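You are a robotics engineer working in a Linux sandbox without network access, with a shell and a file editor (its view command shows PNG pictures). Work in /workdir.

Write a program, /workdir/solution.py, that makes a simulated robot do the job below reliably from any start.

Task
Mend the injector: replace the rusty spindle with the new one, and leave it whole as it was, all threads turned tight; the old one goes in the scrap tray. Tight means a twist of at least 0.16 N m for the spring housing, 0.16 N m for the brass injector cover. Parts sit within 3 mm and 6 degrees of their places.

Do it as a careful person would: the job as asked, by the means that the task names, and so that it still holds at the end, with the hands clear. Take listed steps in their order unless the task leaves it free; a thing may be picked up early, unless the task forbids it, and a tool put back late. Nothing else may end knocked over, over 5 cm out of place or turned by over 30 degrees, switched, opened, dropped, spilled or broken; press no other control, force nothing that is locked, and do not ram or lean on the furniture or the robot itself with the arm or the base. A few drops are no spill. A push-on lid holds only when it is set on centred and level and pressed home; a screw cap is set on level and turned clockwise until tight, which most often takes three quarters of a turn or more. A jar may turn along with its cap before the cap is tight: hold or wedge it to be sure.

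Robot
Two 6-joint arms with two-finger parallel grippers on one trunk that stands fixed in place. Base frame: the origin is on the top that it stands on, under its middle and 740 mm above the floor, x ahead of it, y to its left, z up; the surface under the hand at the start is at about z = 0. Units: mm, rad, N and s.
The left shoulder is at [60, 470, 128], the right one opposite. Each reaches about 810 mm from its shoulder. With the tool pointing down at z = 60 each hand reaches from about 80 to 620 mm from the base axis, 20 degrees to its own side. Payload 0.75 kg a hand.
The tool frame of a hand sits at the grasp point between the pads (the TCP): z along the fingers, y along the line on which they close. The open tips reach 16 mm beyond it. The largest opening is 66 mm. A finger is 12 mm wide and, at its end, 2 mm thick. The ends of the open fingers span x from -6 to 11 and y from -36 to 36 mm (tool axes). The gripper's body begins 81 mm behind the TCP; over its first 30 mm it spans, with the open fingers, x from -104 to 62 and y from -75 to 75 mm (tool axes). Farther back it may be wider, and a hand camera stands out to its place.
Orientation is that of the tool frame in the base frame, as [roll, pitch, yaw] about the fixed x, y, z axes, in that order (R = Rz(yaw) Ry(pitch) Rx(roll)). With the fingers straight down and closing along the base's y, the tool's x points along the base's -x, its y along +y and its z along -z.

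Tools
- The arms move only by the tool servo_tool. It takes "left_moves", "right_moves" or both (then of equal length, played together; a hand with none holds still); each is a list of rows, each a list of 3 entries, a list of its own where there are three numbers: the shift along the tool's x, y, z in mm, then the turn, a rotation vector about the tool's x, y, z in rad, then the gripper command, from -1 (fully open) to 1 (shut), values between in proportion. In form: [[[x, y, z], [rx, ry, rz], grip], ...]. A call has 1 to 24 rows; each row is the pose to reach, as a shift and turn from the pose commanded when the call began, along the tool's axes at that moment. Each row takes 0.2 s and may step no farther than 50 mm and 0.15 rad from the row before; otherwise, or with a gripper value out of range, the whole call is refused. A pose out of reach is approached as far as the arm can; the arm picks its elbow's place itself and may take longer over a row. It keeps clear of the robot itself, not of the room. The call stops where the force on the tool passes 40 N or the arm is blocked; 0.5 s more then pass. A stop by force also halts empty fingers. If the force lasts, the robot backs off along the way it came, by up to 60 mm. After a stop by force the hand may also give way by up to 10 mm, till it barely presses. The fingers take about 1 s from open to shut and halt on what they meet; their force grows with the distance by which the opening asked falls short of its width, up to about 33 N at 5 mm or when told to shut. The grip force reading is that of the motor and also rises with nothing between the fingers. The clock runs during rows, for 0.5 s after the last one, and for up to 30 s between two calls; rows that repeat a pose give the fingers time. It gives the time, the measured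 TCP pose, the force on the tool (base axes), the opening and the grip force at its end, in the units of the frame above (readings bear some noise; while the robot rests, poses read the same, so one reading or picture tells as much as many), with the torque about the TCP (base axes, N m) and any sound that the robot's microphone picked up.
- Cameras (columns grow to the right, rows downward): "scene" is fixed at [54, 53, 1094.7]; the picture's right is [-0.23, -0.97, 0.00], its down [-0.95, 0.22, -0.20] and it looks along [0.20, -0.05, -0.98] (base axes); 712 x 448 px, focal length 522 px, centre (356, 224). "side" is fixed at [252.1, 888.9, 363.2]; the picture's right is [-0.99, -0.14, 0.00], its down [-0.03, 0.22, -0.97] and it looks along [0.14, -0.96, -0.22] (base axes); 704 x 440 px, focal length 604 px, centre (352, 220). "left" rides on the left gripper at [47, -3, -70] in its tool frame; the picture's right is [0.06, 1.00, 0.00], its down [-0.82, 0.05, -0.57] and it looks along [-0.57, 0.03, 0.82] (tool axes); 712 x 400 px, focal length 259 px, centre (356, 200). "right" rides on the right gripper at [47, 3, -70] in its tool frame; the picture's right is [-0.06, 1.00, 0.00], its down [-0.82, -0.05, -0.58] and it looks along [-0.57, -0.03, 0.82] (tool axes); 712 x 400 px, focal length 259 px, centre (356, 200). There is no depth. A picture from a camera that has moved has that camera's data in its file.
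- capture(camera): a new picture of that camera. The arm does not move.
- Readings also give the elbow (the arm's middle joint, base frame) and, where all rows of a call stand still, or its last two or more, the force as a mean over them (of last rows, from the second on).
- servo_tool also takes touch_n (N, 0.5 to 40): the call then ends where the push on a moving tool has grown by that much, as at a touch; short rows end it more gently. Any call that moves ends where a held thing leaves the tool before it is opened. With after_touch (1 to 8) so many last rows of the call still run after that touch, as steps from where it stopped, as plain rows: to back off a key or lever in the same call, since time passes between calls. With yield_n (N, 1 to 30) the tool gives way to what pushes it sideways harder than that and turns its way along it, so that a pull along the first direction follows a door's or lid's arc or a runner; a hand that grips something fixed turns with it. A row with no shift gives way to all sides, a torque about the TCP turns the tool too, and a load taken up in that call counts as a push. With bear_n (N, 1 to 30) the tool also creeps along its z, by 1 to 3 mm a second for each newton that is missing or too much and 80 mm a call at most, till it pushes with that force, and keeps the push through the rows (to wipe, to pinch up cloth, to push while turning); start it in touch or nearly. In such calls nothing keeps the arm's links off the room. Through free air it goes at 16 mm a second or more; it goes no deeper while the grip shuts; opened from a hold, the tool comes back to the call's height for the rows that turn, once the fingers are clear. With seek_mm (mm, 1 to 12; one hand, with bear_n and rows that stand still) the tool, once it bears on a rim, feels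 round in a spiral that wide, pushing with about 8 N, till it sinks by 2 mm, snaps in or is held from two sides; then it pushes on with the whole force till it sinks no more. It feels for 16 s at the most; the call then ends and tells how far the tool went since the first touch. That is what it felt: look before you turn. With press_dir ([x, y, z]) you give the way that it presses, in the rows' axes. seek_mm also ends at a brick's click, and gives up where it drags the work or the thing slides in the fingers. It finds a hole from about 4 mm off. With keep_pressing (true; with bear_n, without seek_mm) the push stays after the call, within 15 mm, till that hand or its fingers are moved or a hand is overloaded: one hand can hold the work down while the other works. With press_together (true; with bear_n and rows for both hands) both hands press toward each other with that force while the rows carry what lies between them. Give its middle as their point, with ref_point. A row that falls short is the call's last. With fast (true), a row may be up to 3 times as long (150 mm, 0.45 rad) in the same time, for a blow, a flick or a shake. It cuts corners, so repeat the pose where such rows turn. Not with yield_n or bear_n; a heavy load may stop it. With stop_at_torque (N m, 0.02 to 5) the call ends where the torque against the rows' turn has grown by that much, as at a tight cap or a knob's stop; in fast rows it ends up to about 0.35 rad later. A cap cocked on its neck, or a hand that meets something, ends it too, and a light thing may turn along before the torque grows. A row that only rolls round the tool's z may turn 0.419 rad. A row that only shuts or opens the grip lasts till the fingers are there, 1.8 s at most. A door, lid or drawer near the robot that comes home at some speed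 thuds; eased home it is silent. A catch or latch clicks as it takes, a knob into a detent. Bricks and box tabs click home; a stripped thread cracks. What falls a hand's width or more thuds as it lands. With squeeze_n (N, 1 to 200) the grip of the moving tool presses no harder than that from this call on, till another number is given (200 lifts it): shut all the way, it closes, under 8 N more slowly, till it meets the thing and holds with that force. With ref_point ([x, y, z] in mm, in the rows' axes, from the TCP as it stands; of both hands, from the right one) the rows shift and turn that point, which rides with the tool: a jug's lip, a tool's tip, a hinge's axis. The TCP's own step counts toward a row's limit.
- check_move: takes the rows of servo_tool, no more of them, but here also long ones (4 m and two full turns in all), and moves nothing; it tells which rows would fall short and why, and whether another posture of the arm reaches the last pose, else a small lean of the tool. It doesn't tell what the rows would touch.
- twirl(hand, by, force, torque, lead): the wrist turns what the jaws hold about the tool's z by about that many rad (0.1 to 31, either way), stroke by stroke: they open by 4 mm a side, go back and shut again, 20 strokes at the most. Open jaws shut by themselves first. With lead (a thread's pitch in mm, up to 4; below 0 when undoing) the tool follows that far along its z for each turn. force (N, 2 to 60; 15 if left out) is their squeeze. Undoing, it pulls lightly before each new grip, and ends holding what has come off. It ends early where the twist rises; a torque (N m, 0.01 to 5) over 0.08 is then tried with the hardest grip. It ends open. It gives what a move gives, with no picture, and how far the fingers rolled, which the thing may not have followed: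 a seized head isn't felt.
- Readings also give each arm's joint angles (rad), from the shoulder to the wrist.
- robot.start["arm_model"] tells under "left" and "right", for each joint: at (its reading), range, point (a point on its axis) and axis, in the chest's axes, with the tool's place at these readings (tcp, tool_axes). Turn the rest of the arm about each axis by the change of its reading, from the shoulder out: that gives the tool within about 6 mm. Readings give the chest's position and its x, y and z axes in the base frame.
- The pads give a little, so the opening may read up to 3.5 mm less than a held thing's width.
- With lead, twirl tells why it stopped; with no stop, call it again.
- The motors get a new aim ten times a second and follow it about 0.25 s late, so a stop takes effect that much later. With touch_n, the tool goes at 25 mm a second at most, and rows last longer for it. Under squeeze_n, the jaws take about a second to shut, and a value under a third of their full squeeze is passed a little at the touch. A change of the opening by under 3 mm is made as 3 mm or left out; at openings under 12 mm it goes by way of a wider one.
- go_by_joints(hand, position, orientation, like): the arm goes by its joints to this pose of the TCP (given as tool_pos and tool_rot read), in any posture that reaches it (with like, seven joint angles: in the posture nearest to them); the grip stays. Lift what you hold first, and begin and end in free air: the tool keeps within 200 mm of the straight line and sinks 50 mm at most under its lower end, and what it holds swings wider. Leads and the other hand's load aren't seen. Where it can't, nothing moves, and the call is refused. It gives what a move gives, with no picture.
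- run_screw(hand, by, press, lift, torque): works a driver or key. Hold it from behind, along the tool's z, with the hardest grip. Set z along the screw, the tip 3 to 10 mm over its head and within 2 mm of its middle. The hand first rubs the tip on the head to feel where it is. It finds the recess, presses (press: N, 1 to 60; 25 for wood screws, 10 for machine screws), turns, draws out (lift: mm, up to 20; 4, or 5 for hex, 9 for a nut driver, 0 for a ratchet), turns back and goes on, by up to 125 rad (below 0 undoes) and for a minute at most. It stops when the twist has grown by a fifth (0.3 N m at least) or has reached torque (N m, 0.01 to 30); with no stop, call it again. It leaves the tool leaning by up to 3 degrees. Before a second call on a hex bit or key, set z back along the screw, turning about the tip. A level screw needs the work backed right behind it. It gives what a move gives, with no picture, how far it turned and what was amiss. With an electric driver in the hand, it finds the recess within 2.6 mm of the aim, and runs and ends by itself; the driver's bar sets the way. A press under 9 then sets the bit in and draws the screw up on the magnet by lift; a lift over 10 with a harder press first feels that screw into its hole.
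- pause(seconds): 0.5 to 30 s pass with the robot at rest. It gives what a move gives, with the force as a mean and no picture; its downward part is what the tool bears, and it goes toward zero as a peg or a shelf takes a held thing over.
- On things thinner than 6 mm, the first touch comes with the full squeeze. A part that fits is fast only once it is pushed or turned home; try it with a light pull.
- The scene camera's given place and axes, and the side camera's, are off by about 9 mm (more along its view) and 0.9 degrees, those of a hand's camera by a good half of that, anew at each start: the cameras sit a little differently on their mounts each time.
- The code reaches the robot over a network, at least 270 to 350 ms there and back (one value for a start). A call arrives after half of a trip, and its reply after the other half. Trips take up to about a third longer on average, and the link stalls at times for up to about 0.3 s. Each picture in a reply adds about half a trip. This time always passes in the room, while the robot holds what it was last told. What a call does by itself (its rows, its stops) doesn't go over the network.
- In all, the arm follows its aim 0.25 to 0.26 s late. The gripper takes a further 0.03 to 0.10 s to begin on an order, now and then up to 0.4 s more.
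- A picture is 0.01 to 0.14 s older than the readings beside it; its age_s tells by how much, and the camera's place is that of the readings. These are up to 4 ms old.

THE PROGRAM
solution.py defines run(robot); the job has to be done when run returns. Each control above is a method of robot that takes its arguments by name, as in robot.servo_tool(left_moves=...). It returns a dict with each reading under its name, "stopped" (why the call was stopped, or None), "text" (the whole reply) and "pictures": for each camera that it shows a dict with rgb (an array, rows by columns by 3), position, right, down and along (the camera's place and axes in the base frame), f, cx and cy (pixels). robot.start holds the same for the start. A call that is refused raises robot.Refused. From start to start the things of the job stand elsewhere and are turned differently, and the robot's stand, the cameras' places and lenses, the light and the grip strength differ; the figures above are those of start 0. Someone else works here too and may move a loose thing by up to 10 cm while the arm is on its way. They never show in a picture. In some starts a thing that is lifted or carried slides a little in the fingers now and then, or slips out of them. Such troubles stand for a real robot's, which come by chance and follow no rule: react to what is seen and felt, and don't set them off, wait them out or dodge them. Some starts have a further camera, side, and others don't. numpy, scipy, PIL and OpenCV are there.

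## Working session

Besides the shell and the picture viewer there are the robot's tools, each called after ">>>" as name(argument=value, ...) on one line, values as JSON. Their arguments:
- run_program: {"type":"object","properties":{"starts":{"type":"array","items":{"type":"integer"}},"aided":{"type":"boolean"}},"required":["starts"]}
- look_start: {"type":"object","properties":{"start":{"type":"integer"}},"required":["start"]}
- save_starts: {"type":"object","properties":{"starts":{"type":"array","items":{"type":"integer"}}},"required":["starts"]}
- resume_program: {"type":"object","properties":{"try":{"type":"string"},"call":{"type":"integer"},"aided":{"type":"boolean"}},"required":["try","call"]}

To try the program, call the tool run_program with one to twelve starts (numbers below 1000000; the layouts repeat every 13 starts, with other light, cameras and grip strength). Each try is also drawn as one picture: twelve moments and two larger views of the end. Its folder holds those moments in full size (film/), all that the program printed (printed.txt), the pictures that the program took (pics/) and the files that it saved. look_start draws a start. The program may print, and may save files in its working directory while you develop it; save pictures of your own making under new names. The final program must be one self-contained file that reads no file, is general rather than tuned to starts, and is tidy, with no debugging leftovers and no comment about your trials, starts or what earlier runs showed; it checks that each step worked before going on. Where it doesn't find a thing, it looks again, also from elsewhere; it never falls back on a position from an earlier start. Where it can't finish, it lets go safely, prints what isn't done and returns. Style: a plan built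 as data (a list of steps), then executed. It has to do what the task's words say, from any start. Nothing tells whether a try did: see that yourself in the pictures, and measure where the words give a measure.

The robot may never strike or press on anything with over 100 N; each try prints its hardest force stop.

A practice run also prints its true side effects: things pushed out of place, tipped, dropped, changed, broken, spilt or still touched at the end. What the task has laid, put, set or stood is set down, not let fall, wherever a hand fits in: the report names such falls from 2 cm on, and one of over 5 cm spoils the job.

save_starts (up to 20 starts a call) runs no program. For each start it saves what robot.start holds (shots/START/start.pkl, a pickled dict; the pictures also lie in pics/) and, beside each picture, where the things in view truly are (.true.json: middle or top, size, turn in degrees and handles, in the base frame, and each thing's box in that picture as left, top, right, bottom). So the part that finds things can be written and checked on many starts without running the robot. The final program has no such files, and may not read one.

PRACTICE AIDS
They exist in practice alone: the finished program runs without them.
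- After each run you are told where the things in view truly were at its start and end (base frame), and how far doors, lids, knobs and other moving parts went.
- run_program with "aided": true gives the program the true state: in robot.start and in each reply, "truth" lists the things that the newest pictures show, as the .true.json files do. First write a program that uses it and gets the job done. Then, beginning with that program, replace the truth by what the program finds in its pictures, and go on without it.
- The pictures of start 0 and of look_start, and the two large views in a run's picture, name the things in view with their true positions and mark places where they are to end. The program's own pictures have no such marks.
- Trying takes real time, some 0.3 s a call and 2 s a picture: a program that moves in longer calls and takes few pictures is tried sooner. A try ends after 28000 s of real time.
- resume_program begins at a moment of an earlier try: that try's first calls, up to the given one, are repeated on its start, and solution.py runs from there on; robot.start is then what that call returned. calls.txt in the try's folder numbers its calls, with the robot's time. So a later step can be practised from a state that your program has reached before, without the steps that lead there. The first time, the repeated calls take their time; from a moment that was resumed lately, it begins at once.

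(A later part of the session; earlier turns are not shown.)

```bash
cd /workdir; cat src/70_bench.py
```

```text
# ---------------------------------------------------------------- seeing and handling

# Joint angles from which the hand camera sees the bench, and those of an idle arm.
FAN = [(-0.25, -0.3, 1.55, 0, 1.9, 0), (-0.7, -0.6, 1.75, 0, 2.0, 0), (-1.28, -0.35, 1.6, 0, 2.1, 0),
       (-1.3, -0.1, 1.35, 0, 1.9, -0.9), (-1.25, 0.25, 0.9, 0.3, 1.85, -1.3), (-1.3, 0.35, 0.7, 0, 2.1, 0),
       (-0.95, 0.3, 0.8, 0, 2.0, 0.8), (-0.8, 0.1, 1.1, -0.15, 1.6, 1.9), (-0.45, -0.1, 1.35, 0.3, 1.65, 1.6),
       (-0.8, -0.2, 1.45, 0, 2.1, 0), (-0.65, -0.3, 1.3, -0.4, 2.1, -0.3)]
IDLE = (0, -0.45, 1.5, 0, 2.0, 0)
FAN_HEIGHT = 320.0
SEARCH_HEIGHT = 170.0  # clear of whatever else stands on the bench


class Bench:
    """What is known of the things on the bench, and the moves that find, take and place them.

    arms[0] is the arm that works on the injector; arm is the one in use.  part is what that one holds, grip
    tells how, first_hold is how it was taken, and bias is the error in depth that the camera makes on it."""

    def __init__(self, robot):
        self.arms = [Arm(robot, side) for side in ("left", "right")]
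        self.poses = {}
        self.last_seen = {}
        self.survey_views = []
        self.bare = self.aim = None
        self.part = self.grip = self.first_hold = self.bias = None

    def solids(self, *without):
        return Solids(ROBOT_PIECES + [pose.outer(piece) for thing, pose in self.poses.items()
                                      if thing not in without for piece in thing.pieces])

    def seat(self, part, height=None):
        """The part's pose on the injector's axis: where it comes to rest by itself, or at a height."""
        rest = part.seat + THREAD_LENGTH * part.threaded
        return standing(*self.poses[STAND].p[:2], rest if height is None else height)

    def on_injector(self, thing):
        foot = self.poses[thing].p
        return length(foot[:2] - self.poses[STAND].p[:2]) < 8 and foot[2] > 50

    # -- moving

    def space(self):
        load = self.grip.hold.outer(self.part.skin()) if self.part else ()
        return Space(self.arm, self.solids(self.part), max(self.arm.width, self.arm.opening), load)

    def rise(self):
        for _ in range(3):
            goal = self.space().above(self.arm.tool)
            if goal.p[2] < self.arm.tool.p[2] + 1:
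                break
            self.arm.glide(goal.moved(EZ * (6 if self.part else 2)), 8)

    def travel(self, goal):
        self.rise()
        path = self.space().route(goal)
        if path is None:
            raise Trouble(f"there is no clear way for the {self.arm.side} arm")
        self.arm.follow(path, 20 if self.part else 32)

    def open_wide(self):
        if not self.part and self.arm.opening < FULL_OPENING:
            self.rise()
            self.arm.grip(FULL_OPENING)

    def go_home(self):
        self.open_wide()
        self.travel(self.arm.posture(IDLE))

    def use(self, arm):
        """Put an arm to work and the other one out of its way."""
        if arm is not self.arm:
            self.go_home()
            self.arm = arm
        if arm.wood is None:
            arm.glide(arm.tool.moved(EZ * max(FAN_HEIGHT - arm.tool.p[2], 1)), 25)
            views = self.survey_views + self.fan()
            if not calibrate(arm, views):
                raise Trouble(f"the {arm.side} camera cannot make out the bench")
            self.survey_views = views

    # -- looking

    def fan(self):
        self.open_wide()
        views = []
        for q in FAN:
            self.travel(self.arm.posture(q))
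            views.append(self.arm.look())
        return views

    def look_around(self, target, height, count, lean_cost=500):
        self.open_wide()
        tools = self.space().viewpoints(target, height, count, lean_cost)
        views = []
        for tool in tools[::-1] if self.arm.q[5] > 0 else tools:
            self.rise()
            if self.space().route(tool) is not None:
                self.travel(tool)
                views.append(self.arm.look())
        return views

    def refit(self, thing, views, slack):
        """Correct a thing's pose by the views, if they show it about there."""
        fit = fit_resting(thing, self.poses[thing], views, self.solids(thing), slack)
        trace("refit", thing.name, fit.pose.p, fit.pose.p - self.poses[thing].p, fit.support, fit.extent)
        if fit.support > SEEN:
            self.poses[thing] = fit.pose
        return fit.support > SEEN

    def lose(self, thing):
        self.last_seen[thing] = thing.middle(self.poses.pop(thing))

    def fallen_poses(self, part, views):
        """Where the views suggest that a part has fallen into the tray or onto the injector."""
        guesses = [self.seat(part)]
        for holder in filter(self.poses.get, LEDGES):
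            places = self.poses[holder].outer(LEDGES[holder])
            guesses += edged_poses(part, part.rests, views, self.solids(part, holder), places)
        snags = self.poses[STAND].outer(part.snags)
        hanging = edged_poses(part, part.hangings, views, self.solids(part, STAND), snags)
        return guesses + [fit_askew(part, pose, views, self.solids(part)).pose for pose in hanging]

    def search(self, thing, views, centre, radius, ruled_out=(), least=LIKELY):
        """Look for a thing within about a radius of a centre; tells how well the views show it, or 0."""
        if not views:
            return 0.0
        solids = self.solids(thing)
        guesses = tinted_poses(thing, thing.rests, views, solids, centre, radius)
        if thing in self.poses:
            guesses.append(self.poses[thing])
        if thing in self.last_seen and isinstance(thing, Part):
            guesses += self.fallen_poses(thing, views)
        guesses = [pose for pose in guesses if any(arm.faces(thing.middle(pose)) for arm in self.arms)
                   and all(length(thing.middle(pose) - place) > 15 for place in ruled_out)]
        merit, pose = best_of(thing, guesses, views, solids)
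        if merit < least:
            return 0.0
        if isinstance(thing, Part) and thing.threaded:
            as_fitted, other_way = (knurl_shown(thing, way, views, solids) for way in (pose, thing.flipped(pose)))
            trace("knurl", as_fitted, other_way)
            pose = thing.flipped(pose) if other_way > max(0.05, 2 * as_fitted) else pose
        self.poses[thing] = pose
        return merit

    def look_closely(self, thing, pose, height=TRAVEL_FLOOR + 20, count=3, lean_cost=500):
        top = pose.outer(np.vstack(thing.pieces)).max(0)[2]
        return self.look_around(np.r_[thing.middle(pose)[:2], top], max(top + 22, height), count, lean_cost)

    def sweeps(self, centre):
        """New views from ever farther round a centre, each lot with the radius that it covers."""
        yield self.look_around(centre, SEARCH_HEIGHT, 4, 100), 170
        yield [view for yaw in YAWS[::4]
               for view in self.look_around(centre + 150 * heading(yaw), SEARCH_HEIGHT, 2, 200)], 380
        for arm in [self.arm] if self.part else self.arms:
            self.use(arm)
            yield self.fan(), 650

    def find(self, thing):
        """Unless its place is known, look for a thing from where it was last seen, and check it from close by."""
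        if thing in self.poses:
            return
        centre = np.r_[self.last_seen.get(thing, self.poses[STAND].p)[:2], 0]
        views, ruled_out, most, best = [], [], SEEN, None
        for more, radius in self.sweeps(centre):
            self.notice(more)
            views += more
            unchecked = []
            for _ in range(3):
                if not self.search(thing, views, centre, radius, ruled_out + unchecked):
                    break
                guess = self.poses.pop(thing)
                place = thing.middle(guess)
                nearby = length(place - centre) < 250
                close = self.look_closely(thing, guess, TRAVEL_FLOOR + 20 if nearby else SEARCH_HEIGHT, 4, 150)
                self.poses[thing] = guess
                merit = self.search(thing, close, place, 70)
                if merit > SURE:
                    return
                pose = self.poses.pop(thing)
                if merit > most and nearby:
                    most, best = merit, pose
                (ruled_out if close else unchecked).append(place)
        if not best:
            raise Trouble(f"the {thing.name} is nowhere to be seen")
        self.poses[thing] = best

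    def notice(self, views):
        """Follow the loose things that the views show to have been moved."""
        for thing, pose in list(self.poses.items()):
            if views and thing not in (STAND, self.part) and not self.on_injector(thing):
                fit = fit_resting(thing, pose, views, self.solids(thing), 2, rounds=3)
                trace("notice", thing.name, fit.support, fit.extent)
                if fit.extent > 100 and fit.support < SEEN - 0.1:
                    self.search(thing, views, thing.middle(pose), 140 + thing.height, least=CERTAIN)

    def inspect(self, thing):
        """Make sure from close by that a thing is where it is thought to be; gives the views."""
        views = self.look_closely(thing, self.poses[thing])
        if not views or not self.refit(thing, views, 3):
            self.lose(thing)
            raise Trouble(f"the {thing.name} is not where it was")
        self.notice(views)
        return views

    # -- holding

    def hold(self, part, grip):
        self.part, self.grip, self.first_hold, self.bias = part, grip, grip.hold, np.zeros(3)

    def drop_if_gone(self):
        """Forget the held part if it has left the fingers."""
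        if self.part and self.arm.width < 0.5 * self.grip.width:
            self.poses[self.part] = self.arm.tool @ self.grip.hold
            self.lose(self.part)
            self.part = None

    def check_grip(self):
        part = self.part
        self.drop_if_gone()
        if not self.part:
            raise Trouble(f"the {part.name} has left the fingers")

    def hold_seen(self):
        """The part's pose in the tool frame as a new picture shows it, or None.  It may have pivoted or slid down."""
        view, solids, hold = self.arm.look(), self.solids(self.part), self.grip.hold
        pad = view.tool @ Pose(self.grip.pad, np.eye(3))

        def fitted(start, pivot=0.0, slide=0.0, freedom=(2, 0.7, 2, 0.02, 0.06, 0)):
            guess = pad @ Pose(np.zeros(3), about_y(pivot)) @ start.moved(self.bias - self.grip.pad)
            return fit_outline(self.part.shape, guess.moved(-slide * EZ), [view], solids, Pose(pad.p, guess.R), freedom)

        def best(fits, default, support, evidence):
            better = [fit for fit in fits if fit.support > support and fit.evidence > default.evidence + evidence]
            return max(better, key=lambda fit: fit.evidence, default=default)

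        kept, slides = fitted(hold), np.arange(4, self.part.height / 2.2, 5)
        near = [fitted(hold, -0.12), fitted(hold, 0.12), fitted(self.first_hold),
                fitted(hold, freedom=(4, 0.7, 7, 0.02, 0.2, 0))]
        fit = best(near, kept, kept.support + 0.04, 0.025)
        if fit.support < CERTAIN or fit.evidence < LIKELY:
            far = np.vstack([grid(spread(1.8, 0.2), [0]), grid(spread(0.2, 0.2), slides)])
            wide = [fitted(hold, pivot, slide, (3, 0.7, 3, 0.02, 0.08, 0)) for pivot, slide in far]
            trace("swung", fit.support, fit.evidence, max((round(f.evidence, 2), round(f.support, 2), k) for k, f in enumerate(wide)))
            fit = best(wide, fit, CERTAIN, 0.1)
        trace("measure", self.part.name, (view.tool.inverse() @ fit.pose).p - self.bias, np.degrees(turn_of((view.tool.inverse() @ fit.pose).R @ self.grip.hold.R.T)), [round(f.support, 2) for f in [fit, kept] + near], fit.extent)
        return view.tool.inverse() @ fit.pose if fit.support > SEEN - 0.1 else None

    def measure(self):
        """See how the part sits in the fingers now."""
        self.check_grip()
        seen = self.hold_seen()
        if seen:
            self.grip = replace(self.grip, hold=seen.moved(-self.bias))
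        self.poses[self.part] = self.arm.tool @ self.grip.hold

    def tool_for(self, pose):
        """The tool pose that puts the held part at a pose."""
        return pose @ self.grip.hold.inverse()

    # -- taking

    def picking(self, part, arm, solids):
        """The station where a loose part rests."""
        pose = self.poses[part]
        alike = [pose, part.flipped(pose)] if part.plain_ring and is_lying(pose) else [pose]
        return Station(arm, solids, [spin for way in alike for spin in spins(way, ROLLS)])

    def reach_round(self, part, tool, grip):
        """Bring the open fingers down round a part, following it in the picture."""
        arm, self.aim = self.arm, tool
        self.travel(self.space().above(tool))
        arm.grip(grip.opening)
        top = self.poses[part].outer(part.skin()).max(0)[2]
        for rise in (top + 6 - tool.outer(arm.TIP)[2], 0):
            arm.glide(tool.moved(EZ * rise), 8)
            pad = self.poses[part].inner(tool.outer(grip.pad))
            if not self.refit(part, [arm.look()], 1.5):
                self.lose(part)
                raise Trouble(f"the {part.name} is no longer there")
            tool = tool.moved(self.poses[part].outer(pad) - tool.outer(grip.pad))
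            arm.settle(tool.moved(EZ * rise), grip.pad, across=1.0)
        if length(arm.tool.outer(grip.pad) - tool.outer(grip.pad)) > 5:
            raise Trouble(f"the fingers cannot get round the {part.name}")

    def close_on(self, part, grip):
        self.arm.grip(0)
        trace("closed", part.name, self.arm.width)
        if abs(self.arm.width + 1 - grip.width) > 3.5:
            raise Trouble(f"the fingers did not close properly on the {part.name}")

    def take(self, part, goals):
        """Take a loose part up with a grip that suits one of the goal poses."""
        self.inspect(part)
        arm, solids = self.arm, self.solids(part)
        start = self.picking(part, arm, solids)
        grip = best_grip(part.grips, start, Station(arm, solids, goals, FELT))[1]
        if not grip:
            raise Trouble(f"there is no way to take the {part.name}")
        trace("  way", arm.side, grip.handicap, start.cost(grip), arm.joints(start.pose(grip) @ grip.hold.inverse()))
        self.reach_round(part, start.pose(grip) @ grip.hold.inverse(), grip)
        known = arm.tool.inner(part.middle(self.poses[part]))
        self.close_on(part, grip)
        self.hold(part, grip)
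        seen = self.hold_seen()
        if seen:
            sight = unit(known - arm.mount.p)
            self.bias = sight * np.clip(sight @ (part.middle(seen) - known), -3, 3)
            self.grip = replace(grip, hold=seen.moved(-self.bias))
            trace("bias", part.name, self.bias, part.middle(seen) - known)
        self.rise()
        self.measure()

    # -- placing

    def placing(self, goals):
        """The station for the held part.  If that has shifted in the fingers, more of its way is left to be felt."""
        planned, eased = (Station(self.arm, self.solids(self.part), goals, slack) for slack in (FELT, 2 * FELT))
        return planned if planned.cost(self.grip) < np.inf else eased

    def carry(self, goals):
        """Carry the part to above the goal pose that suits the hand best, and tell which one that is."""
        station = self.placing(goals)
        if station.cost(self.grip) == np.inf:
            raise Trouble(f"the hand has no room to place the {self.part.name}")
        goal = station.pose(self.grip)
        self.aim = self.tool_for(goal)
        self.travel(self.space().above(self.aim))
        self.measure()
        return goal

    def let_go(self):
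        self.poses[self.part] = self.arm.tool @ self.grip.hold
        self.part = None
        self.arm.relax()
        self.arm.grip(self.grip.opening)

    def set_down(self, goals, holder=None):
        """Set the part down gently in one of the goal poses, which may be in a holder."""
        arm, part = self.arm, self.part
        goal = self.carry(goals)
        if holder and not self.refit(holder, [arm.look()], 2):
            self.lose(holder)
            raise Trouble(f"the {holder.name} is no longer there")
        arm.glide(self.tool_for(goal.moved(18 * EZ)), 10)
        arm.settle(self.tool_for(goal.moved(10 * EZ)), self.grip.hold.p, across=2.0, along=2.0)
        arm.lower(self.tool_for(goal), 2.5)
        self.check_grip()
        trace("down", part.name, arm.tool.outer(self.grip.hold.p) - goal.p)
        self.let_go()
        place = np.r_[part.middle(self.poses[part])[:2], 0]
        self.poses[part] = max((rest.moved(place) for rest in part.rests), key=lambda rest: rest.axis @ goal.axis)
        self.rise()

    def free_spots(self, part, arm):
        """Bare places within an arm's reach, the handiest first."""
        points, room = self.bare
        gaps = self.solids(part).distance(points + 20 * EZ)
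        x, y, _ = arm.base().inner(points).T
        reach = np.hypot(x, y)
        usable = (gaps > 28) & (reach > 180) & (reach < REACH) & (np.abs(np.arctan2(y, x)) < JOINT_HIGH[0] - 0.04)
        merit = (1.5 * np.minimum(gaps, 80) + 0.5 * np.minimum(room, 70) - 0.5 * length(points - self.poses[STAND].p)
                 + 0.7 * np.minimum(reach, 300) - 0.5 * np.maximum(reach, 480))
        if NEW_SPINDLE in self.poses and part is not NEW_SPINDLE:
            merit += 0.7 * np.minimum(length(points - self.poses[NEW_SPINDLE].p), 220)
        spots = []
        for point in points[usable][np.argsort(-merit[usable])]:
            if all(length(point - spot) > 22 for spot in spots):
                spots.append(point)
        return spots

    def resting_places(self, part, rests, arm, cost_of, count=8):
        """Sets of like poses in which a part can rest on the handiest free places, the cheapest first."""
        solids, skin, options = self.solids(part), part.skin(), []
        for spot in self.free_spots(part, arm):
            choices = [spins(rest.moved(spot)) for rest in rests if solids.distance(rest.outer(skin) + spot).min() > 15]
            costs = [cost_of(poses) for poses in choices]
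            if min(costs, default=np.inf) < np.inf:
                options.append((min(costs) + 2.4 * len(options) / count, choices[np.argmin(costs)]))
            if len(options) == count:
                break
        return [poses for _, poses in sorted(options, key=lambda option: option[0])]

    def leaves_room(self, part, pose):
        """Whether the new spindle can still be taken to its seat while a part rests at a pose."""
        if part is NEW_SPINDLE or NEW_SPINDLE not in self.poses or self.on_injector(NEW_SPINDLE):
            return True
        mounted = [other for other in INJECTOR_PARTS if other in self.poses and self.on_injector(other)]
        solids = Solids(self.solids(NEW_SPINDLE, part, *mounted).pieces + [pose.outer(piece) for piece in part.pieces])
        start = Station(self.arms[0], solids, spins(self.poses[NEW_SPINDLE]))
        end = Station(self.arms[0], solids, spins(self.seat(NEW_SPINDLE)), FELT)
        return best_grip(NEW_SPINDLE.grips, start, end)[1] is not None

    def parking(self, part, grip):
        """Poses on a free place in which the hand can leave a part; standing, if it can."""
        solids = self.solids(part)

        def cost_of(poses):
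            return Station(self.arm, solids, poses, FELT).cost(grip)

        ways = [part.rests[:1]] * part.stands_firm + [part.rests[1::2], part.leanings]
        for rests, arm in itertools.product(ways, (self.arms[0], self.arm)):
            places = self.resting_places(part, rests, arm, cost_of)
            if places:
                return next((poses for poses in places if self.leaves_room(part, poses[0])), places[0])
        raise Trouble(f"there is no free place for the {part.name}")

    def park(self, goals=None):
        """Leave the held part in one of the goal poses, or else on a free place, and see where it stays."""
        part = self.part
        self.set_down(goals or self.parking(part, self.grip))
        if not self.refit(part, [self.arm.look()], 3):
            self.inspect(part)

    def shift(self, part, onward):
        """Leave a loose part on another place, if either arm can do so; onward gives the later cost of a place."""
        solids = self.solids(part)
        for arm in self.arms:
            start = self.picking(part, arm, solids)
            grips = sorted(part.grips, key=lambda grip: grip.handicap + start.cost(grip))[:20]

            def both_moves(poses):
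                cost = best_grip(grips, start, Station(arm, solids, poses, FELT))[0]
                return cost + EASY * is_toppled(part, poses[0]) + onward(poses) if cost < np.inf else cost

            rests = part.rests[:part.stands_firm] + part.rests[1::2]
            places = self.resting_places(part, rests, self.arms[0], both_moves, 20)
            if places:
                trace("relay", part.name, arm.side, places[0][0].p, places[0][0].axis, both_moves(places[0]))
                self.use(arm)
                self.take(part, places[0])
                self.park(places[0])
                return True
        return False

    def is_wedged(self, part, *gone):
        """Whether neither hand can well get at a loose part, even with some things gone."""
        starts = [self.picking(part, arm, self.solids(part, *gone)) for arm in self.arms]
        return not any(grip.handicap + start.cost(grip) < 2 * EASY for start in starts for grip in part.grips)

    def make_room(self, part):
        """Move a loose part that keeps both hands from another one; tells whether that was done."""
        middle = part.middle(self.poses[part])
        for other, pose in list(self.poses.items()):
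            loose = isinstance(other, Part) and other not in (part, RUSTY_SPINDLE) and not self.on_injector(other)
            if (loose and length(other.middle(pose) - middle) < 150 and not self.is_wedged(part, other)
                    and self.shift(other, lambda poses: max(40 - length(poses[0].p - middle) / 4, 0))):
                return True
        return False

    def pushes(self, part, arm):
        """The ways in which an arm's shut fingers can push a part to a free place: cost, first pose and shift."""
        pose, others, spots = self.poses[part], self.solids(part), np.array(self.free_spots(part, self.arms[0]))
        middle, skin = part.middle(pose), pose.outer(part.skin())
        before, after = Space(arm, self.solids(), 0), Space(arm, others, 0)
        for way in map(heading, YAWS + np.arctan2(pose.axis[1], pose.axis[0])):
            gaps = [others.distance(skin + share * PUSH * way).min() for share in (0, 0.1, 0.3, 0.6, 1)]
            astray = length((spots - middle - PUSH * way)[:, :2]).min()
            if min(gaps) < min(gaps[0] - 2, 0) or astray > 50:
                continue
            behind = np.r_[middle[:2], 5] + way * ((skin - middle) @ way).min()
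            for yaw, lean, run_up in itertools.product(YAWS[::2], (0, -0.45, 0.45), (10, 22)):
                R = about_z(yaw) @ about_y(lean) @ DOWN
                start, shift = Pose(behind - run_up * way - R @ arm.TIP, R), (run_up + PUSH) * way
                cost = before.cost(start)
                if cost < np.inf:
                    cost += sum(after.cost(start.moved(share * shift)) for share in (0.3, 0.6, 1)) / 3
                    yield cost + (astray - min(gaps[-1], 60)) / 4, start, shift

    def nudge(self, part):
        """Push a wedged part out into the open, if an arm can; tells whether that was done."""
        for arm in self.arms:
            cost, start, shift = min(self.pushes(part, arm), key=lambda push: push[0], default=(np.inf, None, None))
            if cost < np.inf:
                trace("nudge", part.name, arm.side, cost, part.middle(self.poses[part]), self.poses[part].axis, shift, arm.joints(start))
                self.use(arm)
                self.inspect(part)
                self.aim = start
                self.travel(self.space().above(start))
                arm.grip(0)
                arm.glide(start.moved(10 * EZ), 8)
                arm.settle(start, across=2.0)
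                arm.glide(start.moved(shift), 4, free=False, touch_n=20)
                arm.glide(arm.tool.moved(5 * EZ - 10 * unit(shift)), 4)
                self.lose(part)
                self.find(part)
                return True
        return False

    def bring_near(self, part, goals, receiver, gone=()):
        """See to it that an arm can take a part to one of the goal poses, once the things named as gone are so.

        Where that is hard, the part is first freed or set down elsewhere; one that has toppled is stood up."""
        if self.part:
            self.park()
        self.find(part)
        for _ in range(5):
            solids = self.solids(part, *gone)
            end = Station(receiver, solids, goals, FELT)
            direct = best_grip(part.grips, end, self.picking(part, receiver, solids))[0]
            direct += EASY * is_toppled(part, self.poses[part])

            def onward(poses):
                limit = min(direct - 5 - EASY * is_toppled(part, poses[0]), 1.2 * EASY)
                return best_grip(part.grips, end, Station(receiver, solids, poses), limit)[0]

            if direct < EASY:
                return
            if self.is_wedged(part) and (self.make_room(part) or self.nudge(part)):
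                continue
            if self.shift(part, onward):
                if not is_toppled(part, self.poses[part]):
                    return
            elif direct < np.inf:
                return
            else:
                self.lose(part)
                raise Trouble(f"the {part.name} is out of reach")

    def fetch(self, part, goals, arms):
        """Have a part in the hand of one of the arms, held so that it can go to one of the goal poses."""
        if self.part and self.arm in arms and self.placing(goals).cost(self.grip) < np.inf:
            return
        for arm in arms:
            end = Station(arm, self.solids(part), goals, FELT)
            if any(end.cost(grip) < np.inf for grip in part.grips):
                self.bring_near(part, goals, arm)
                self.use(arm)
                return self.take(part, goals)
        raise Trouble(f"no hand can bring the {part.name} to its place")
```

```bash
cd /workdir; cat src/80_job.py
```

```text
# ---------------------------------------------------------------- the steps of the job

SEATED = 2.5  # a part this near its seat sits on it
STROKE = 1.5  # the wrist turns this far either way
# Twists beyond the friction of the wrist, in N m: where the strokes end, what is aimed at, and what will do.
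STOP_TWIST, FULL_TWIST, LEAST_TWIST = 0.2, 0.33, 0.2


class Job(Bench):
    """Each step can be begun again from wherever a trouble has left it."""

    def find_injector(self):
        for arm in self.arms:
            self.use(arm)
            views, centre = self.survey_views, np.array([300, 0.25 * arm.shoulder[1]])
            for thing in (LEAFLET, TRAY):
                self.search(thing, views, centre, 550)
            solids = self.solids(STAND, COVER)
            guesses = tinted_poses(COVER, [standing(0, 0, COVER.seat)], views, solids, centre, 550, 12)
            guesses += [standing(*pose.p[:2], COVER.seat)
                        for pose in tinted_poses(STAND, STAND.rests, views, solids, centre, 550, 3)]
            merit, cover = best_of(COVER, guesses, views, solids)
            if merit > LIKELY:
                self.poses[COVER] = cover
                guesses = [rest.moved(cover.p * [1, 1, 0]) for rest in STAND.rests]
                merit, stand = best_of(STAND, guesses, views, self.solids(STAND))
                if merit > LIKELY:
                    self.poses[STAND] = stand
                    self.search(BLOCK, views, centre, 550)
                    return
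        for arm in self.arms:
            arm.wood = None
        self.survey_views = []
        raise Trouble("the injector is nowhere to be seen")

    def survey(self):
        """Refine the working arm's calibration round the injector, and map what is there."""
        centre = self.poses[STAND].p
        self.arms.sort(key=lambda arm: length(arm.shoulder - centre))
        self.use(self.arms[0])
        views = [view for view in self.survey_views if view.arm is self.arm]
        views += self.look_around(centre + 60 * EZ, 180, 7, 50)
        for yaw in YAWS[::8]:
            views += self.look_around(centre + 140 * heading(yaw + 1.5), 105, 1)
        if not calibrate(self.arm, views):
            raise Trouble("the close views of the bench do not agree")
        self.survey_views = views
        for thing in list(self.poses):
            if not self.refit(thing, views, 4):
                self.search(thing, views, centre, 550)
        for thing in (LEAFLET, TRAY, BLOCK, NEW_SPINDLE):
            if thing not in self.poses:
                self.search(thing, views, centre * [1, 0.5, 0], 330)
        for part in INJECTOR_PARTS:
            self.poses[part] = self.seat(part, part.seat)
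        self.bare = bare_places(views, centre)

    def lay_ready(self, part):
        """Make sure that a new part lies where the working arm can take it to its seat."""
        self.bring_near(part, spins(self.seat(part)), self.arms[0], INJECTOR_PARTS)
        self.use(self.arms[0])
        self.inspect(part)

    # -- threads

    def ready_to_turn(self, part):
        """Bring the fingers round a threaded part; tells the grip and the wrist angles that bound a stroke."""
        arm, grip = self.arms[0], part.grips[0]
        self.use(arm)
        self.inspect(part)
        pad = self.poses[part].outer([0, 0, part.holds[0]])
        x, y, _ = pad - arm.shoulder
        leans = [about_z(np.arctan2(y, x)) @ turn(EX * lean) @ DOWN for lean in sorted(spread(0.13, 0.005), key=abs)]
        tools = [Pose(pad - R @ grip.pad, R) for R in leans]
        tool = next((tool for tool in tools if within_limits(arm.joints(tool) * [1.002, 1, 1, 1, 1, 1])), None)
        if not tool:
            raise Trouble(f"the {part.name} is out of reach")
        self.reach_round(part, tool, grip)
        space = Space(arm, self.solids(part), grip.opening)
        blocked = [angle for angle in spread(STROKE, 0.25) if space.room(np.r_[arm.q[:5], angle]) < 0]
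        low = max([-STROKE] + [angle + 0.25 for angle in blocked if angle < 0])
        high = min([STROKE] + [angle - 0.25 for angle in blocked if angle >= 0])
        if high - low < 0.5:
            raise Trouble(f"the hand has no room to turn the {part.name}")
        return grip, low, high

    def comes_off(self, part, grip):
        """Pull lightly at a threaded part and see whether it comes up.  If it stays, the fingers go back round it."""
        arm, before, rest = self.arm, self.arm.tool, self.seat(part)
        arm.glide(before.moved(20 * EZ), 4, free=False)
        trace("pull", arm.tool.p - before.p)
        self.hold(part, replace(grip, hold=grip.hold.moved(EZ * (before.inner(rest.p) - grip.hold.p))))
        self.measure()
        trace("lifted", self.poses[part].p - rest.p)
        if self.poses[part].p[2] > rest.p[2] + 5:
            self.rise()
            self.measure()
            return True
        self.part, self.poses[part] = None, rest
        arm.grip(grip.opening)
        arm.glide(before, 4)
        return False

    def unscrew(self, part):
        """Undo a threaded part stroke by stroke, till a light pull lifts it off."""
        grip, low, high = self.ready_to_turn(part)
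        arm, turned, needed = self.arm, 0.0, 2 * np.pi * THREAD_TURNS
        loose = self.poses[part].p[2] > self.seat(part).p[2] - 1.5
        if loose:
            self.close_on(part, grip)
            if self.comes_off(part, grip):
                return
        while turned < 2 * needed:
            arm.roll(high)
            self.close_on(part, grip)
            stopped = arm.roll(low, **({"stop_at_torque": 0.4} if turned or loose else {}))
            turned += max(high - arm.q[5], 0.5)
            trace("stroke", turned, stopped, arm.twist(), arm.tool.p)
            if (stopped or turned > needed + 0.3) and self.comes_off(part, grip):
                return
            arm.grip(grip.opening)
        raise Trouble(f"the {part.name} does not come off")

    def draw_tight(self, high, friction):
        """Turn on in small steps till the twist is full; tells whether the thread has taken enough."""
        arm, twists = self.arm, [0.0, 0.0]
        while arm.q[5] < high and twists[-1] < FULL_TWIST and len(twists) < 40:
            arm.roll(arm.q[5] + arm.lag[5] + 0.025)
            twists.append(-arm.twist() - friction)
            trace("snug", arm.q[5], arm.lag[5], twists[-1])
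        return sorted(twists)[-2] > LEAST_TWIST

    def tighten(self, part):
        """Screw a part down stroke by stroke till it stops, then draw it up tight."""
        self.find(part)
        if self.part or not self.on_injector(part):
            self.fit(part)
        grip, low, high = self.ready_to_turn(part)
        arm, turned, stopped, tight, frictions = self.arm, 0.0, None, False, [0.1]
        while not tight and turned < 4 * np.pi * THREAD_TURNS:
            arm.roll(low)
            self.close_on(part, grip)
            if stopped:
                stopped, tight = None, self.draw_tight(high, np.median(frictions))
            else:
                stopped = arm.roll(high, 0.15, stop_at_torque=STOP_TWIST)
                frictions += [] if stopped else [-arm.twist()]
            turned += max(arm.q[5] - low, 1.0)
            trace("stroke", turned, stopped, arm.twist(), arm.tool.p)
            arm.grip(grip.opening)
        self.rise()
        if not tight:
            self.take(part, spins(self.seat(part)))
            raise Trouble(f"the thread of the {part.name} does not take")
        self.poses[part] = self.seat(part, part.seat)
        self.inspect(part)
        if abs(self.poses[part].p[2] - part.seat) > 2.5:
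            raise Trouble(f"the {part.name} is not screwed home")

    # -- parts off and on

    def set_aside(self, part):
        """Take a part off the injector and stand it on a free place."""
        self.find(part)
        if not self.part and self.on_injector(part):
            self.use(self.arms[0])
            if part.threaded and self.poses[part].p[2] < self.seat(part).p[2] + SEATED:
                self.unscrew(part)
            else:
                self.take(part, self.parking(part, part.grips[0]))
        if self.part:
            self.park()

    def tray_poses(self, part):
        floor = np.r_[self.poses[TRAY].p[:2], TRAY_FLOOR]
        return [part.resting(floor, about_z(yaw) @ about_y(tip)) for yaw in YAWS for tip in (-1.2, 1.2)]

    def in_tray(self, part):
        return np.all(np.abs(self.poses[TRAY].inner(part.middle(self.poses[part]))) < [59, 44, 28])

    def draw_out(self, part):
        """Take a part that is to be scrapped off the injector."""
        self.find(TRAY)
        self.find(part)
        if not self.part and self.on_injector(part):
            self.fetch(part, self.tray_poses(part), self.arms)

    def scrap(self, part):
        """Lay a part in the scrap tray."""
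        self.find(TRAY)
        self.find(part)
        if self.part or not self.in_tray(part):
            self.fetch(part, self.tray_poses(part), self.arms)
            self.inspect(TRAY)
            self.set_down(self.tray_poses(part), TRAY)
            self.lose(part)
            if not self.search(part, self.inspect(TRAY), self.last_seen[part], 150) or not self.in_tray(part):
                raise Trouble(f"the {part.name} is not in the tray")

    def fit(self, part):
        """Slide a part onto the injector's axis till it rests on its seat."""
        seat = self.seat(part)
        self.find(part)
        if self.part or length(self.poses[part].p - seat.p) > SEATED:
            self.fetch(part, spins(seat), self.arms[:1])
            self.slide_on(part, self.carry(spins(seat)))
        self.inspect(part)
        if length(self.poses[part].p - seat.p) > SEATED:
            raise Trouble(f"the {part.name} does not sit on its seat")

    def slide_on(self, part, seat):
        arm, rest = self.arm, seat.p[2]

        def at(height):
            return self.tool_for(seat.moved((height - rest) * EZ))

        arm.glide(at(part.mouth + 7), 6)
        self.measure()
        arm.settle(at(part.mouth + 3), self.grip.hold.p)
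        trace("aligned", part.name, arm.tool.outer(self.grip.hold.p) - seat.p)
        if length((arm.tool.outer(self.grip.hold.p) - seat.p)[:2]) > 2.5:
            raise Trouble(f"the {part.name} cannot be lined up with its seat")
        for height in np.arange(rest + 7, part.mouth - 3, 10)[::-1]:
            arm.glide(at(height), 2, free=False)
            trace("  want", height, arm.tool.outer(self.grip.hold.p) - seat.p * [1, 1, 0])
            if arm.tool.p[2] > at(height).p[2] + 8:
                break
            play = 0.6 if part.threaded and height < rest + 8 else 1.4
            arm.settle(at(height), self.grip.hold.p, across=play, along=4.0, lean=0.03, tries=3)
        else:
            arm.lower(at(rest), 2)
        self.measure()
        pose = self.poses[part]
        trace("inserted", part.name, pose.p - seat.p, pose.axis)
        if pose.p[2] > min(rest + 8, part.mouth - 4) or length(part.middle(pose) - part.middle(seat)) > 9:
            raise Trouble(f"the {part.name} did not slide on")
        self.let_go()
        self.poses[part] = seat
        self.rise()

    # -- getting clear

    def get_clear(self):
        """After a trouble: free the fingers unless they carry a part, lift the hand, and shun what it was after."""
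        if self.aim:
            self.arm.shunned.append(self.aim)
            self.aim = None
        self.arm.grip(self.arm.opening)
        self.drop_if_gone()
        if not self.part and self.arm.opening == 0:
            self.arm.grip(self.arm.width + PLAY)
        self.rise()

    def empty_hand(self):
        self.get_clear()
        if self.part:
            self.park()


# ---------------------------------------------------------------- the plan

@dataclass
class Step:
    """A step of the plan.  The steps after a vital one cannot be done without it."""
    title: str
    action: callable
    things: tuple = ()
    vital: bool = True


PLAN = [
    Step("find the injector", Job.find_injector),
    Step("survey the bench round it", Job.survey),
    Step("lay the new spindle ready", Job.lay_ready, (NEW_SPINDLE,)),
    Step("unscrew the cover and set it aside", Job.set_aside, (COVER,)),
    Step("unscrew the spring housing and set it aside", Job.set_aside, (HOUSING,)),
    Step("set the collar aside", Job.set_aside, (COLLAR,)),
    Step("set the spring aside", Job.set_aside, (SPRING,)),
    Step("draw the rusty spindle out", Job.draw_out, (RUSTY_SPINDLE,)),
    Step("lay the rusty spindle in the scrap tray", Job.scrap, (RUSTY_SPINDLE,), vital=False),
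    Step("fit the new spindle", Job.fit, (NEW_SPINDLE,)),
    Step("fit the spring", Job.fit, (SPRING,)),
    Step("fit the collar", Job.fit, (COLLAR,)),
    Step("fit the spring housing", Job.fit, (HOUSING,)),
    Step("tighten the spring housing", Job.tighten, (HOUSING,)),
    Step("fit the cover", Job.fit, (COVER,)),
    Step("tighten the cover", Job.tighten, (COVER,)),
]
LET_GO = Step("put down what the hand holds", Job.empty_hand)
WITHDRAW = Step("withdraw the hand", Job.go_home)
ATTEMPTS = 10


def run(robot):
    job = Job(robot)

    def done(step):
        for attempt in range(ATTEMPTS):
            try:
                trace("==", step.title, attempt, job.arm.reply["clock"])
                if attempt:
                    job.get_clear()
                step.action(job, *step.things)
                return True
            except Exception as trouble:
                print(f"Trouble in the step '{step.title}': {trouble}")
        return False

    undone = []
    for index, step in enumerate(PLAN):
        if not done(step):
            undone.append(step)
            if not done(LET_GO) or step.vital:
                undone += PLAN[index + 1:]
                break
    if not done(WITHDRAW):
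        undone.append(WITHDRAW)
    print("Not done: " + "; ".join(step.title for step in undone) if undone else "The injector is mended.")
```

```bash
cd /workdir; cat src/10_base.py src/05_dbg.txt src/30_arm.py
```

```text
"""Replace the rusty spindle of the injector with the new one.

The arm first calibrates itself and its hand camera on the grain of the bench.  Every part is then
found, measured in the hand and checked in its place by fitting its outline to hand pictures.
Units are mm, rad, N and s; the bench top is z = 0.
"""
import itertools
from dataclasses import dataclass, replace
from functools import cached_property, lru_cache

import cv2
import numpy as np
from scipy.optimize import least_squares
from scipy.spatial import ConvexHull
from scipy.spatial.transform import Rotation


class Trouble(Exception):
    """A step did not work out; the message tells why."""


# ---------------------------------------------------------------- geometry

EX, EY, EZ = np.eye(3)
DOWN = np.diag([-1.0, 1.0, -1.0])


def turn(vector):
    return Rotation.from_rotvec(vector).as_matrix()


def turn_of(matrix):
    return Rotation.from_matrix(matrix).as_rotvec()


def about_z(angle):
    c, s = np.cos(angle), np.sin(angle)
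    return np.array([[c, -s, 0], [s, c, 0], [0, 0, 1.0]])


def about_y(angle):
    c, s = np.cos(angle), np.sin(angle)
    return np.array([[c, 0, s], [0, 1.0, 0], [-s, 0, c]])


def length(v):
    return np.linalg.norm(v, axis=-1)


def unit(v):
    v = np.asarray(v, float)
    return v / np.maximum(length(v), 1e-9)[..., None]


def heading(angle):
    return np.array([np.cos(angle), np.sin(angle), 0.0])


def grid(*axes):
    return np.stack(np.meshgrid(*axes, indexing="ij"), -1).reshape(-1, len(axes)).astype(float)


def spread(half, step):
    count = int(round(half / step))
    return np.arange(-count, count + 1) * step


@dataclass
class Pose:
    """A frame: its origin p and its axes, the columns of R."""
    p: np.ndarray
    R: np.ndarray

    @property
    def axis(self):
        return self.R[:, 2]

    def __matmul__(self, other):
        return Pose(self.p + self.R @ other.p, self.R @ other.R)

    def inverse(self):
        return Pose(-self.R.T @ self.p, self.R.T)

    def outer(self, points):
        return np.asarray(points, float) @ self.R.T + self.p

    def inner(self, points):
        return (np.asarray(points, float) - self.p) @ self.R

    def moved(self, shift):
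        return Pose(self.p + shift, self.R)


def standing(x, y, z=0.0, yaw=0.0):
    return Pose(np.array([x, y, z], float), about_z(yaw))



def ring(radius, z, x=0.0, y=0.0, count=12):
    return np.array([[x, y, z] + radius * heading(2 * np.pi * k / count) for k in range(count)])


def drum(radius, low, high, x=0.0, y=0.0):
    return np.vstack([ring(radius, low, x, y), ring(radius, high, x, y)])


class Solids:
    """Convex pieces, each given by its corners."""

    def __init__(self, pieces):
        self.pieces = pieces
        faces = [np.unique(ConvexHull(corners).equations.round(4), axis=0) for corners in pieces]
        self.starts = np.cumsum([0] + [len(f) for f in faces[:-1]])
        self.faces = np.vstack(faces)

    def beyond(self, points):
        return points @ self.faces[:, :3].T + self.faces[:, 3]

    def distance(self, points):
        return np.maximum.reduceat(self.beyond(points), self.starts, -1).min(-1)

    def hide(self, points, eye):
        """Which of the points they hide from the eye."""
        near, far = self.beyond(points) + 1, self.beyond(eye) + 1
        crossing = near / np.where(np.abs(near - far) < 1e-6, 1e-6, near - far)
        enter = np.maximum.reduceat(np.where(far < near + 1e-6, crossing, 0), self.starts, -1)
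        leave = np.minimum.reduceat(np.where(far < near + 1e-6, 1, crossing), self.starts, -1)
        return (np.maximum(enter, 0) < np.minimum(leave, 1)).any(-1)

import pickle as _pickle, time as _time
np.set_printoptions(suppress=True, precision=2, linewidth=200)
_T0=_time.time()
def trace(*a):
    print(*[('%.2f'%x if isinstance(x,float) else x) for x in a], flush=True)
# ---------------------------------------------------------------- the arm

UPPER_ARM = np.array([59.55, 0.0, 300.0])
FOREARM = 300.0
HAND = 199.75
JOINT_LOW = np.array([-1.334, -1.7, 0.45, -2.9, 0.3, -2.98])
JOINT_HIGH = np.array([1.334, 1.17, 3.0, 2.9, 2.13, 2.98])
LEEWAY = np.array([0.002] + [0.06] * 5)  # how far a command may pass these limits
# How far a joint's command is ahead of the joint while it slides backward or forward.
LAG_BACK = np.array([-2.0, -24.0, -6.5, -3.0, -4.0, -3.0]) * 1e-3
LAG_FORTH = np.array([2.0, 3.0, 6.5, 3.0, 4.0, 3.0]) * 1e-3
FULL_OPENING = 66.0


def arm_frames(q):
    """Elbow, wrist and tool pose for the joint angles q, seen from the shoulder."""
    R = about_z(q[0]) @ about_y(q[1])
    elbow = R @ UPPER_ARM
    R = R @ about_y(q[2])
    wrist = elbow + R[:, 2] * FOREARM
    R = R @ about_z(q[3]) @ about_y(q[4]) @ about_z(q[5])
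    return elbow, wrist, Pose(wrist + R[:, 2] * HAND, R)


def joints_for(tool):
    """Joint angles (elbow up, wrist bent forward) for a tool pose seen from the shoulder."""
    wrist = tool.p - tool.axis * HAND
    upper, crook = length(UPPER_ARM), np.arctan2(UPPER_ARM[0], UPPER_ARM[2])
    cosine = np.clip((wrist @ wrist - upper ** 2 - FOREARM ** 2) / (2 * upper * FOREARM), -1, 1)
    bend = np.arccos(cosine)
    waist = np.arctan2(wrist[1], wrist[0])
    shoulder = (np.arctan2(np.hypot(*wrist[:2]), wrist[2]) - crook
                - np.arctan2(FOREARM * np.sin(bend), upper + FOREARM * cosine))
    M = (about_z(waist) @ about_y(shoulder + bend + crook)).T @ tool.R
    return np.array([waist, shoulder, bend + crook, np.arctan2(M[1, 2], M[0, 2]),
                     np.arccos(np.clip(M[2, 2], -1, 1)), np.arctan2(M[2, 1], -M[2, 0])])


def within_limits(q):
    return bool(np.all((q > JOINT_LOW) & (q < JOINT_HIGH)))


def picture_pose(picture):
    axes = np.array([picture["right"], picture["down"], picture["along"]], float).T
    return Pose(np.array(picture["position"], float), Rotation.from_matrix(axes).as_matrix())


class Arm:
    """One arm.  Poses given to it and taken from it are true ones, as far as it is calibrated."""

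    # Expected size of the errors: joint zeros, camera turn, camera shift, base lean, base shift.
    ERROR_SIZES = np.array([0.02] + [0.04] * 4 + [0.02] + [0.01] * 3 + [7.0] * 3 + [0.003] * 2 + [30.0] * 2)
    TIP = (3, 0, 16)

    def __init__(self, robot, side):
        self.robot, self.side = robot, side
        self.shoulder = np.array(robot.start["chest position"]) + robot.start["arm_model"][side]["point"][1]
        self.errors = np.zeros(len(self.ERROR_SIZES))
        self.wood = None
        self.lag = np.zeros(6)
        self.opening = FULL_OPENING
        self.read(robot.start)
        self.mount = self.read_tool().inverse() @ picture_pose(robot.start["pictures"][side])
        self.shunned = []

    # -- where it is

    def read(self, reply):
        self.reply = reply
        self.q = joints_for(self.read_tool().moved(-self.shoulder))
        self.width = float(reply[self.side + "_grip_width"])

    def read_tool(self):
        return Pose(np.array(self.reply[self.side + "_tool_pos"], float),
                    Rotation.from_euler("xyz", self.reply[self.side + "_tool_rot"]).as_matrix())

    def base(self, errors=None):
        errors = self.errors if errors is None else errors
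        return Pose(self.shoulder + [errors[14], errors[15], 0], turn([errors[12], errors[13], 0]))

    def tool_at(self, q, errors=None):
        errors = self.errors if errors is None else errors
        return self.base(errors) @ arm_frames(q + errors[:6])[2]

    def camera_at(self, q, errors=None):
        errors = self.errors if errors is None else errors
        return self.tool_at(q, errors) @ Pose(self.mount.p + errors[9:12], turn(errors[6:9]) @ self.mount.R)

    @property
    def tool(self):
        return self.tool_at(self.q)

    def joints(self, tool):
        return joints_for(self.base().inverse() @ tool) - self.errors[:6]

    def faces(self, point):
        """Whether a point is roughly within its sweep."""
        x, y, _ = point - self.shoulder
        return np.hypot(x, y) < 750 and abs(np.arctan2(y, x)) < JOINT_HIGH[0] + 0.35

    def posture(self, q):
        """The tool pose for joint angles of the left arm; the right arm mirrors them."""
        return self.tool_at(q * np.sign(self.shoulder[1]) ** np.array([1, 0, 0, 1, 0, 1]))

    def twist(self):
        """The torque read about the tool's z."""
        return float(np.array(self.reply[self.side + "_wrist_torque"]) @ self.tool.axis)

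    def look(self):
        picture = self.robot.capture(camera=self.side)["pictures"][self.side]
        q = joints_for((picture_pose(picture) @ self.mount.inverse()).moved(-self.shoulder))
        view = View(picture, self.camera_at(q))
        view.arm, view.q, view.tool = self, q, self.tool_at(q)
        view.hide_fingers(self.width)
        return view

    # -- moving

    def send(self, aims, free=True, **options):
        """Command a run of joint angles.  In free air the lag is known to stay within its band."""
        start = self.q + self.lag
        origin = arm_frames(start)[2].inverse()
        grip = float(np.clip(1 - 2 * self.opening / FULL_OPENING, -1, 1))
        aims = np.clip(aims, JOINT_LOW - LEEWAY, JOINT_HIGH + LEEWAY)
        poses = [origin @ arm_frames(aim)[2] for aim in aims]
        turns = [turn_of(pose.R) for pose in poses]
        rows = [[pose.p.tolist(), vector.tolist(), grip] for pose, vector in zip(poses, turns)]
        self.read(self.robot.servo_tool(**{self.side + "_moves": rows}, **options))
        stopped = self.reply["stopped"]
        self.lag = aims[-1] - self.q
        if stopped:
            self.lag = np.zeros(6)
        elif free:
            self.lag = np.clip(self.lag, LAG_BACK, LAG_FORTH)
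        return stopped

    def follow(self, path, pace, free=True, **options):
        """Run along a path of joint angles at up to pace mm a row, leading each joint by its friction."""
        path = np.vstack([self.q, path])
        poses = [arm_frames(q)[2] for q in path]
        gaps = [max(length(b.p - a.p), 300 * length(turn_of(a.R.T @ b.R)), 1e-6)
                for a, b in zip(poses, poses[1:])]
        way = np.r_[0, np.cumsum(gaps)]
        count = int(np.ceil(way[-1] / pace))
        marks = np.arange(1, count + 1) * way[-1] / count
        if count > 2:
            marks = np.r_[marks[0] / 3, marks[:-1], way[-1] - marks[0] / 3, way[-1]]
        points = np.array([np.interp(marks, way, column) for column in path.T]).T
        for chunk in np.array_split(points, -(-len(points) // 24)):
            lag, last, aims = self.lag, self.q, []
            moving = np.abs(chunk - self.q).max(0) > 4e-4
            for q in chunk:
                ahead = np.where(q > last, LAG_FORTH, LAG_BACK)
                lag = np.where(moving, lag + np.clip(400 * np.abs(q - last), 0, 1) * (ahead - lag), lag)
                aims.append(q + lag)
                last = q
            stopped = self.send(self.thinned(aims), free, **options)
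            if stopped and "as was asked" in stopped:
                return
            if stopped:
                raise Trouble(f"the {self.side} arm was stopped: {stopped}")
            if free and length(arm_frames(self.q)[2].p - arm_frames(last)[2].p) > 30:
                raise Trouble(f"the {self.side} arm fell short")

    def thinned(self, aims):
        """The aims, with a halfway point before the first if that is too long a step."""
        step = arm_frames(self.q + self.lag)[2].inverse() @ arm_frames(aims[0])[2]
        if len(aims) < 24 and (length(step.p) > 40 or length(turn_of(step.R)) > 0.12):
            return [(self.q + self.lag + aims[0]) / 2] + aims
        return aims

    def line(self, start, goal):
        """Joint angles along the straight line between two tool poses."""
        vector = turn_of(goal.R @ start.R.T)
        count = int(max(length(goal.p - start.p) / 12, length(vector) / 0.08)) + 1
        return np.array([self.joints(Pose(start.p + (goal.p - start.p) * k, turn(vector * k) @ start.R))
                         for k in np.arange(1, count + 1) / count])

    def glide(self, goal, pace=12, free=True, **options):
        path = self.line(self.tool, goal)
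        if np.abs(np.diff(np.vstack([self.q, path]), axis=0)).max() > 0.5:
            raise Trouble(f"the {self.side} arm cannot go straight there")
        self.follow(path, pace, free, **options)

    def settle(self, goal, point=(0, 0, 16), across=0.6, along=1.2, lean=0.015, tries=7):
        """Nudge single joints till a point of the tool (in its frame) is where the goal pose has it."""
        target = goal.outer(point)
        scale = np.array([across, across, along, lean, lean, 0.05])

        def miss(q):
            tool = self.tool_at(q)
            return np.r_[target - tool.outer(point), turn_of(goal.R @ tool.R.T)] / scale

        for _ in range(tries):
            error = miss(self.q)
            if length(error[:2]) < 1 and np.abs(error[2:]).max() < 1:
                return
            effect = np.array([error - miss(self.q + 1e-3 * e) for e in np.eye(6)]).T / 1e-3
            options = []
            for chosen in itertools.product([False, True], repeat=6):
                chosen = np.array(chosen)
                if chosen.any():
                    step = np.zeros(6)
                    step[chosen] = np.linalg.lstsq(effect[:, chosen], error, rcond=None)[0]
                    slack = np.where(step > 0, LAG_FORTH, LAG_BACK) - self.lag
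                    scatter = chosen * (1.2e-3 + 0.1 * np.abs(slack)) * length(effect.T)
                    options.append((np.sum((error - effect @ step) ** 2) + np.sum(scatter ** 2),
                                    step + chosen * slack))
            change = min(options, key=lambda option: option[0])[1]
            count = int(np.abs(change).max() / 0.03) + 2
            if count > 12:
                raise Trouble(f"the {self.side} hand is too far from its place")
            if self.send([self.q + self.lag + change * (k + 1) / count for k in range(count)]):
                raise Trouble(f"the {self.side} arm was stopped: {self.reply['stopped']}")

    def lower(self, goal, pace):
        """Go down to a pose at which the load comes to rest, and on while the joints' friction holds the hand up."""
        beyond = 3.0
        for again in range(3):
            before = self.tool.p[2]
            self.glide(goal.moved(-beyond * EZ), pace, free=False, touch_n=20)
            short = self.tool.p[2] - goal.p[2]
            if short < 1.5 or again and before - self.tool.p[2] < 0.7:
                break
            beyond += min(short, 8)

    def relax(self):
        """Stop pressing on whatever the hand touches."""
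        self.send([self.q + (LAG_BACK + LAG_FORTH) / 4] * 2, free=False)

    def grip(self, opening):
        self.opening = min(opening, FULL_OPENING)
        self.send([self.q + self.lag] * 2, free=False)

    def roll(self, angle, step=0.3, **options):
        """Turn the last joint alone to an angle; tells why it stopped short, if it did."""
        start = self.q + self.lag
        count = min(int(abs(angle - start[5]) / step) + 1, 24)
        return self.send(np.linspace(start, np.r_[start[:5], angle], count + 1)[1:], free=False, **options)
```

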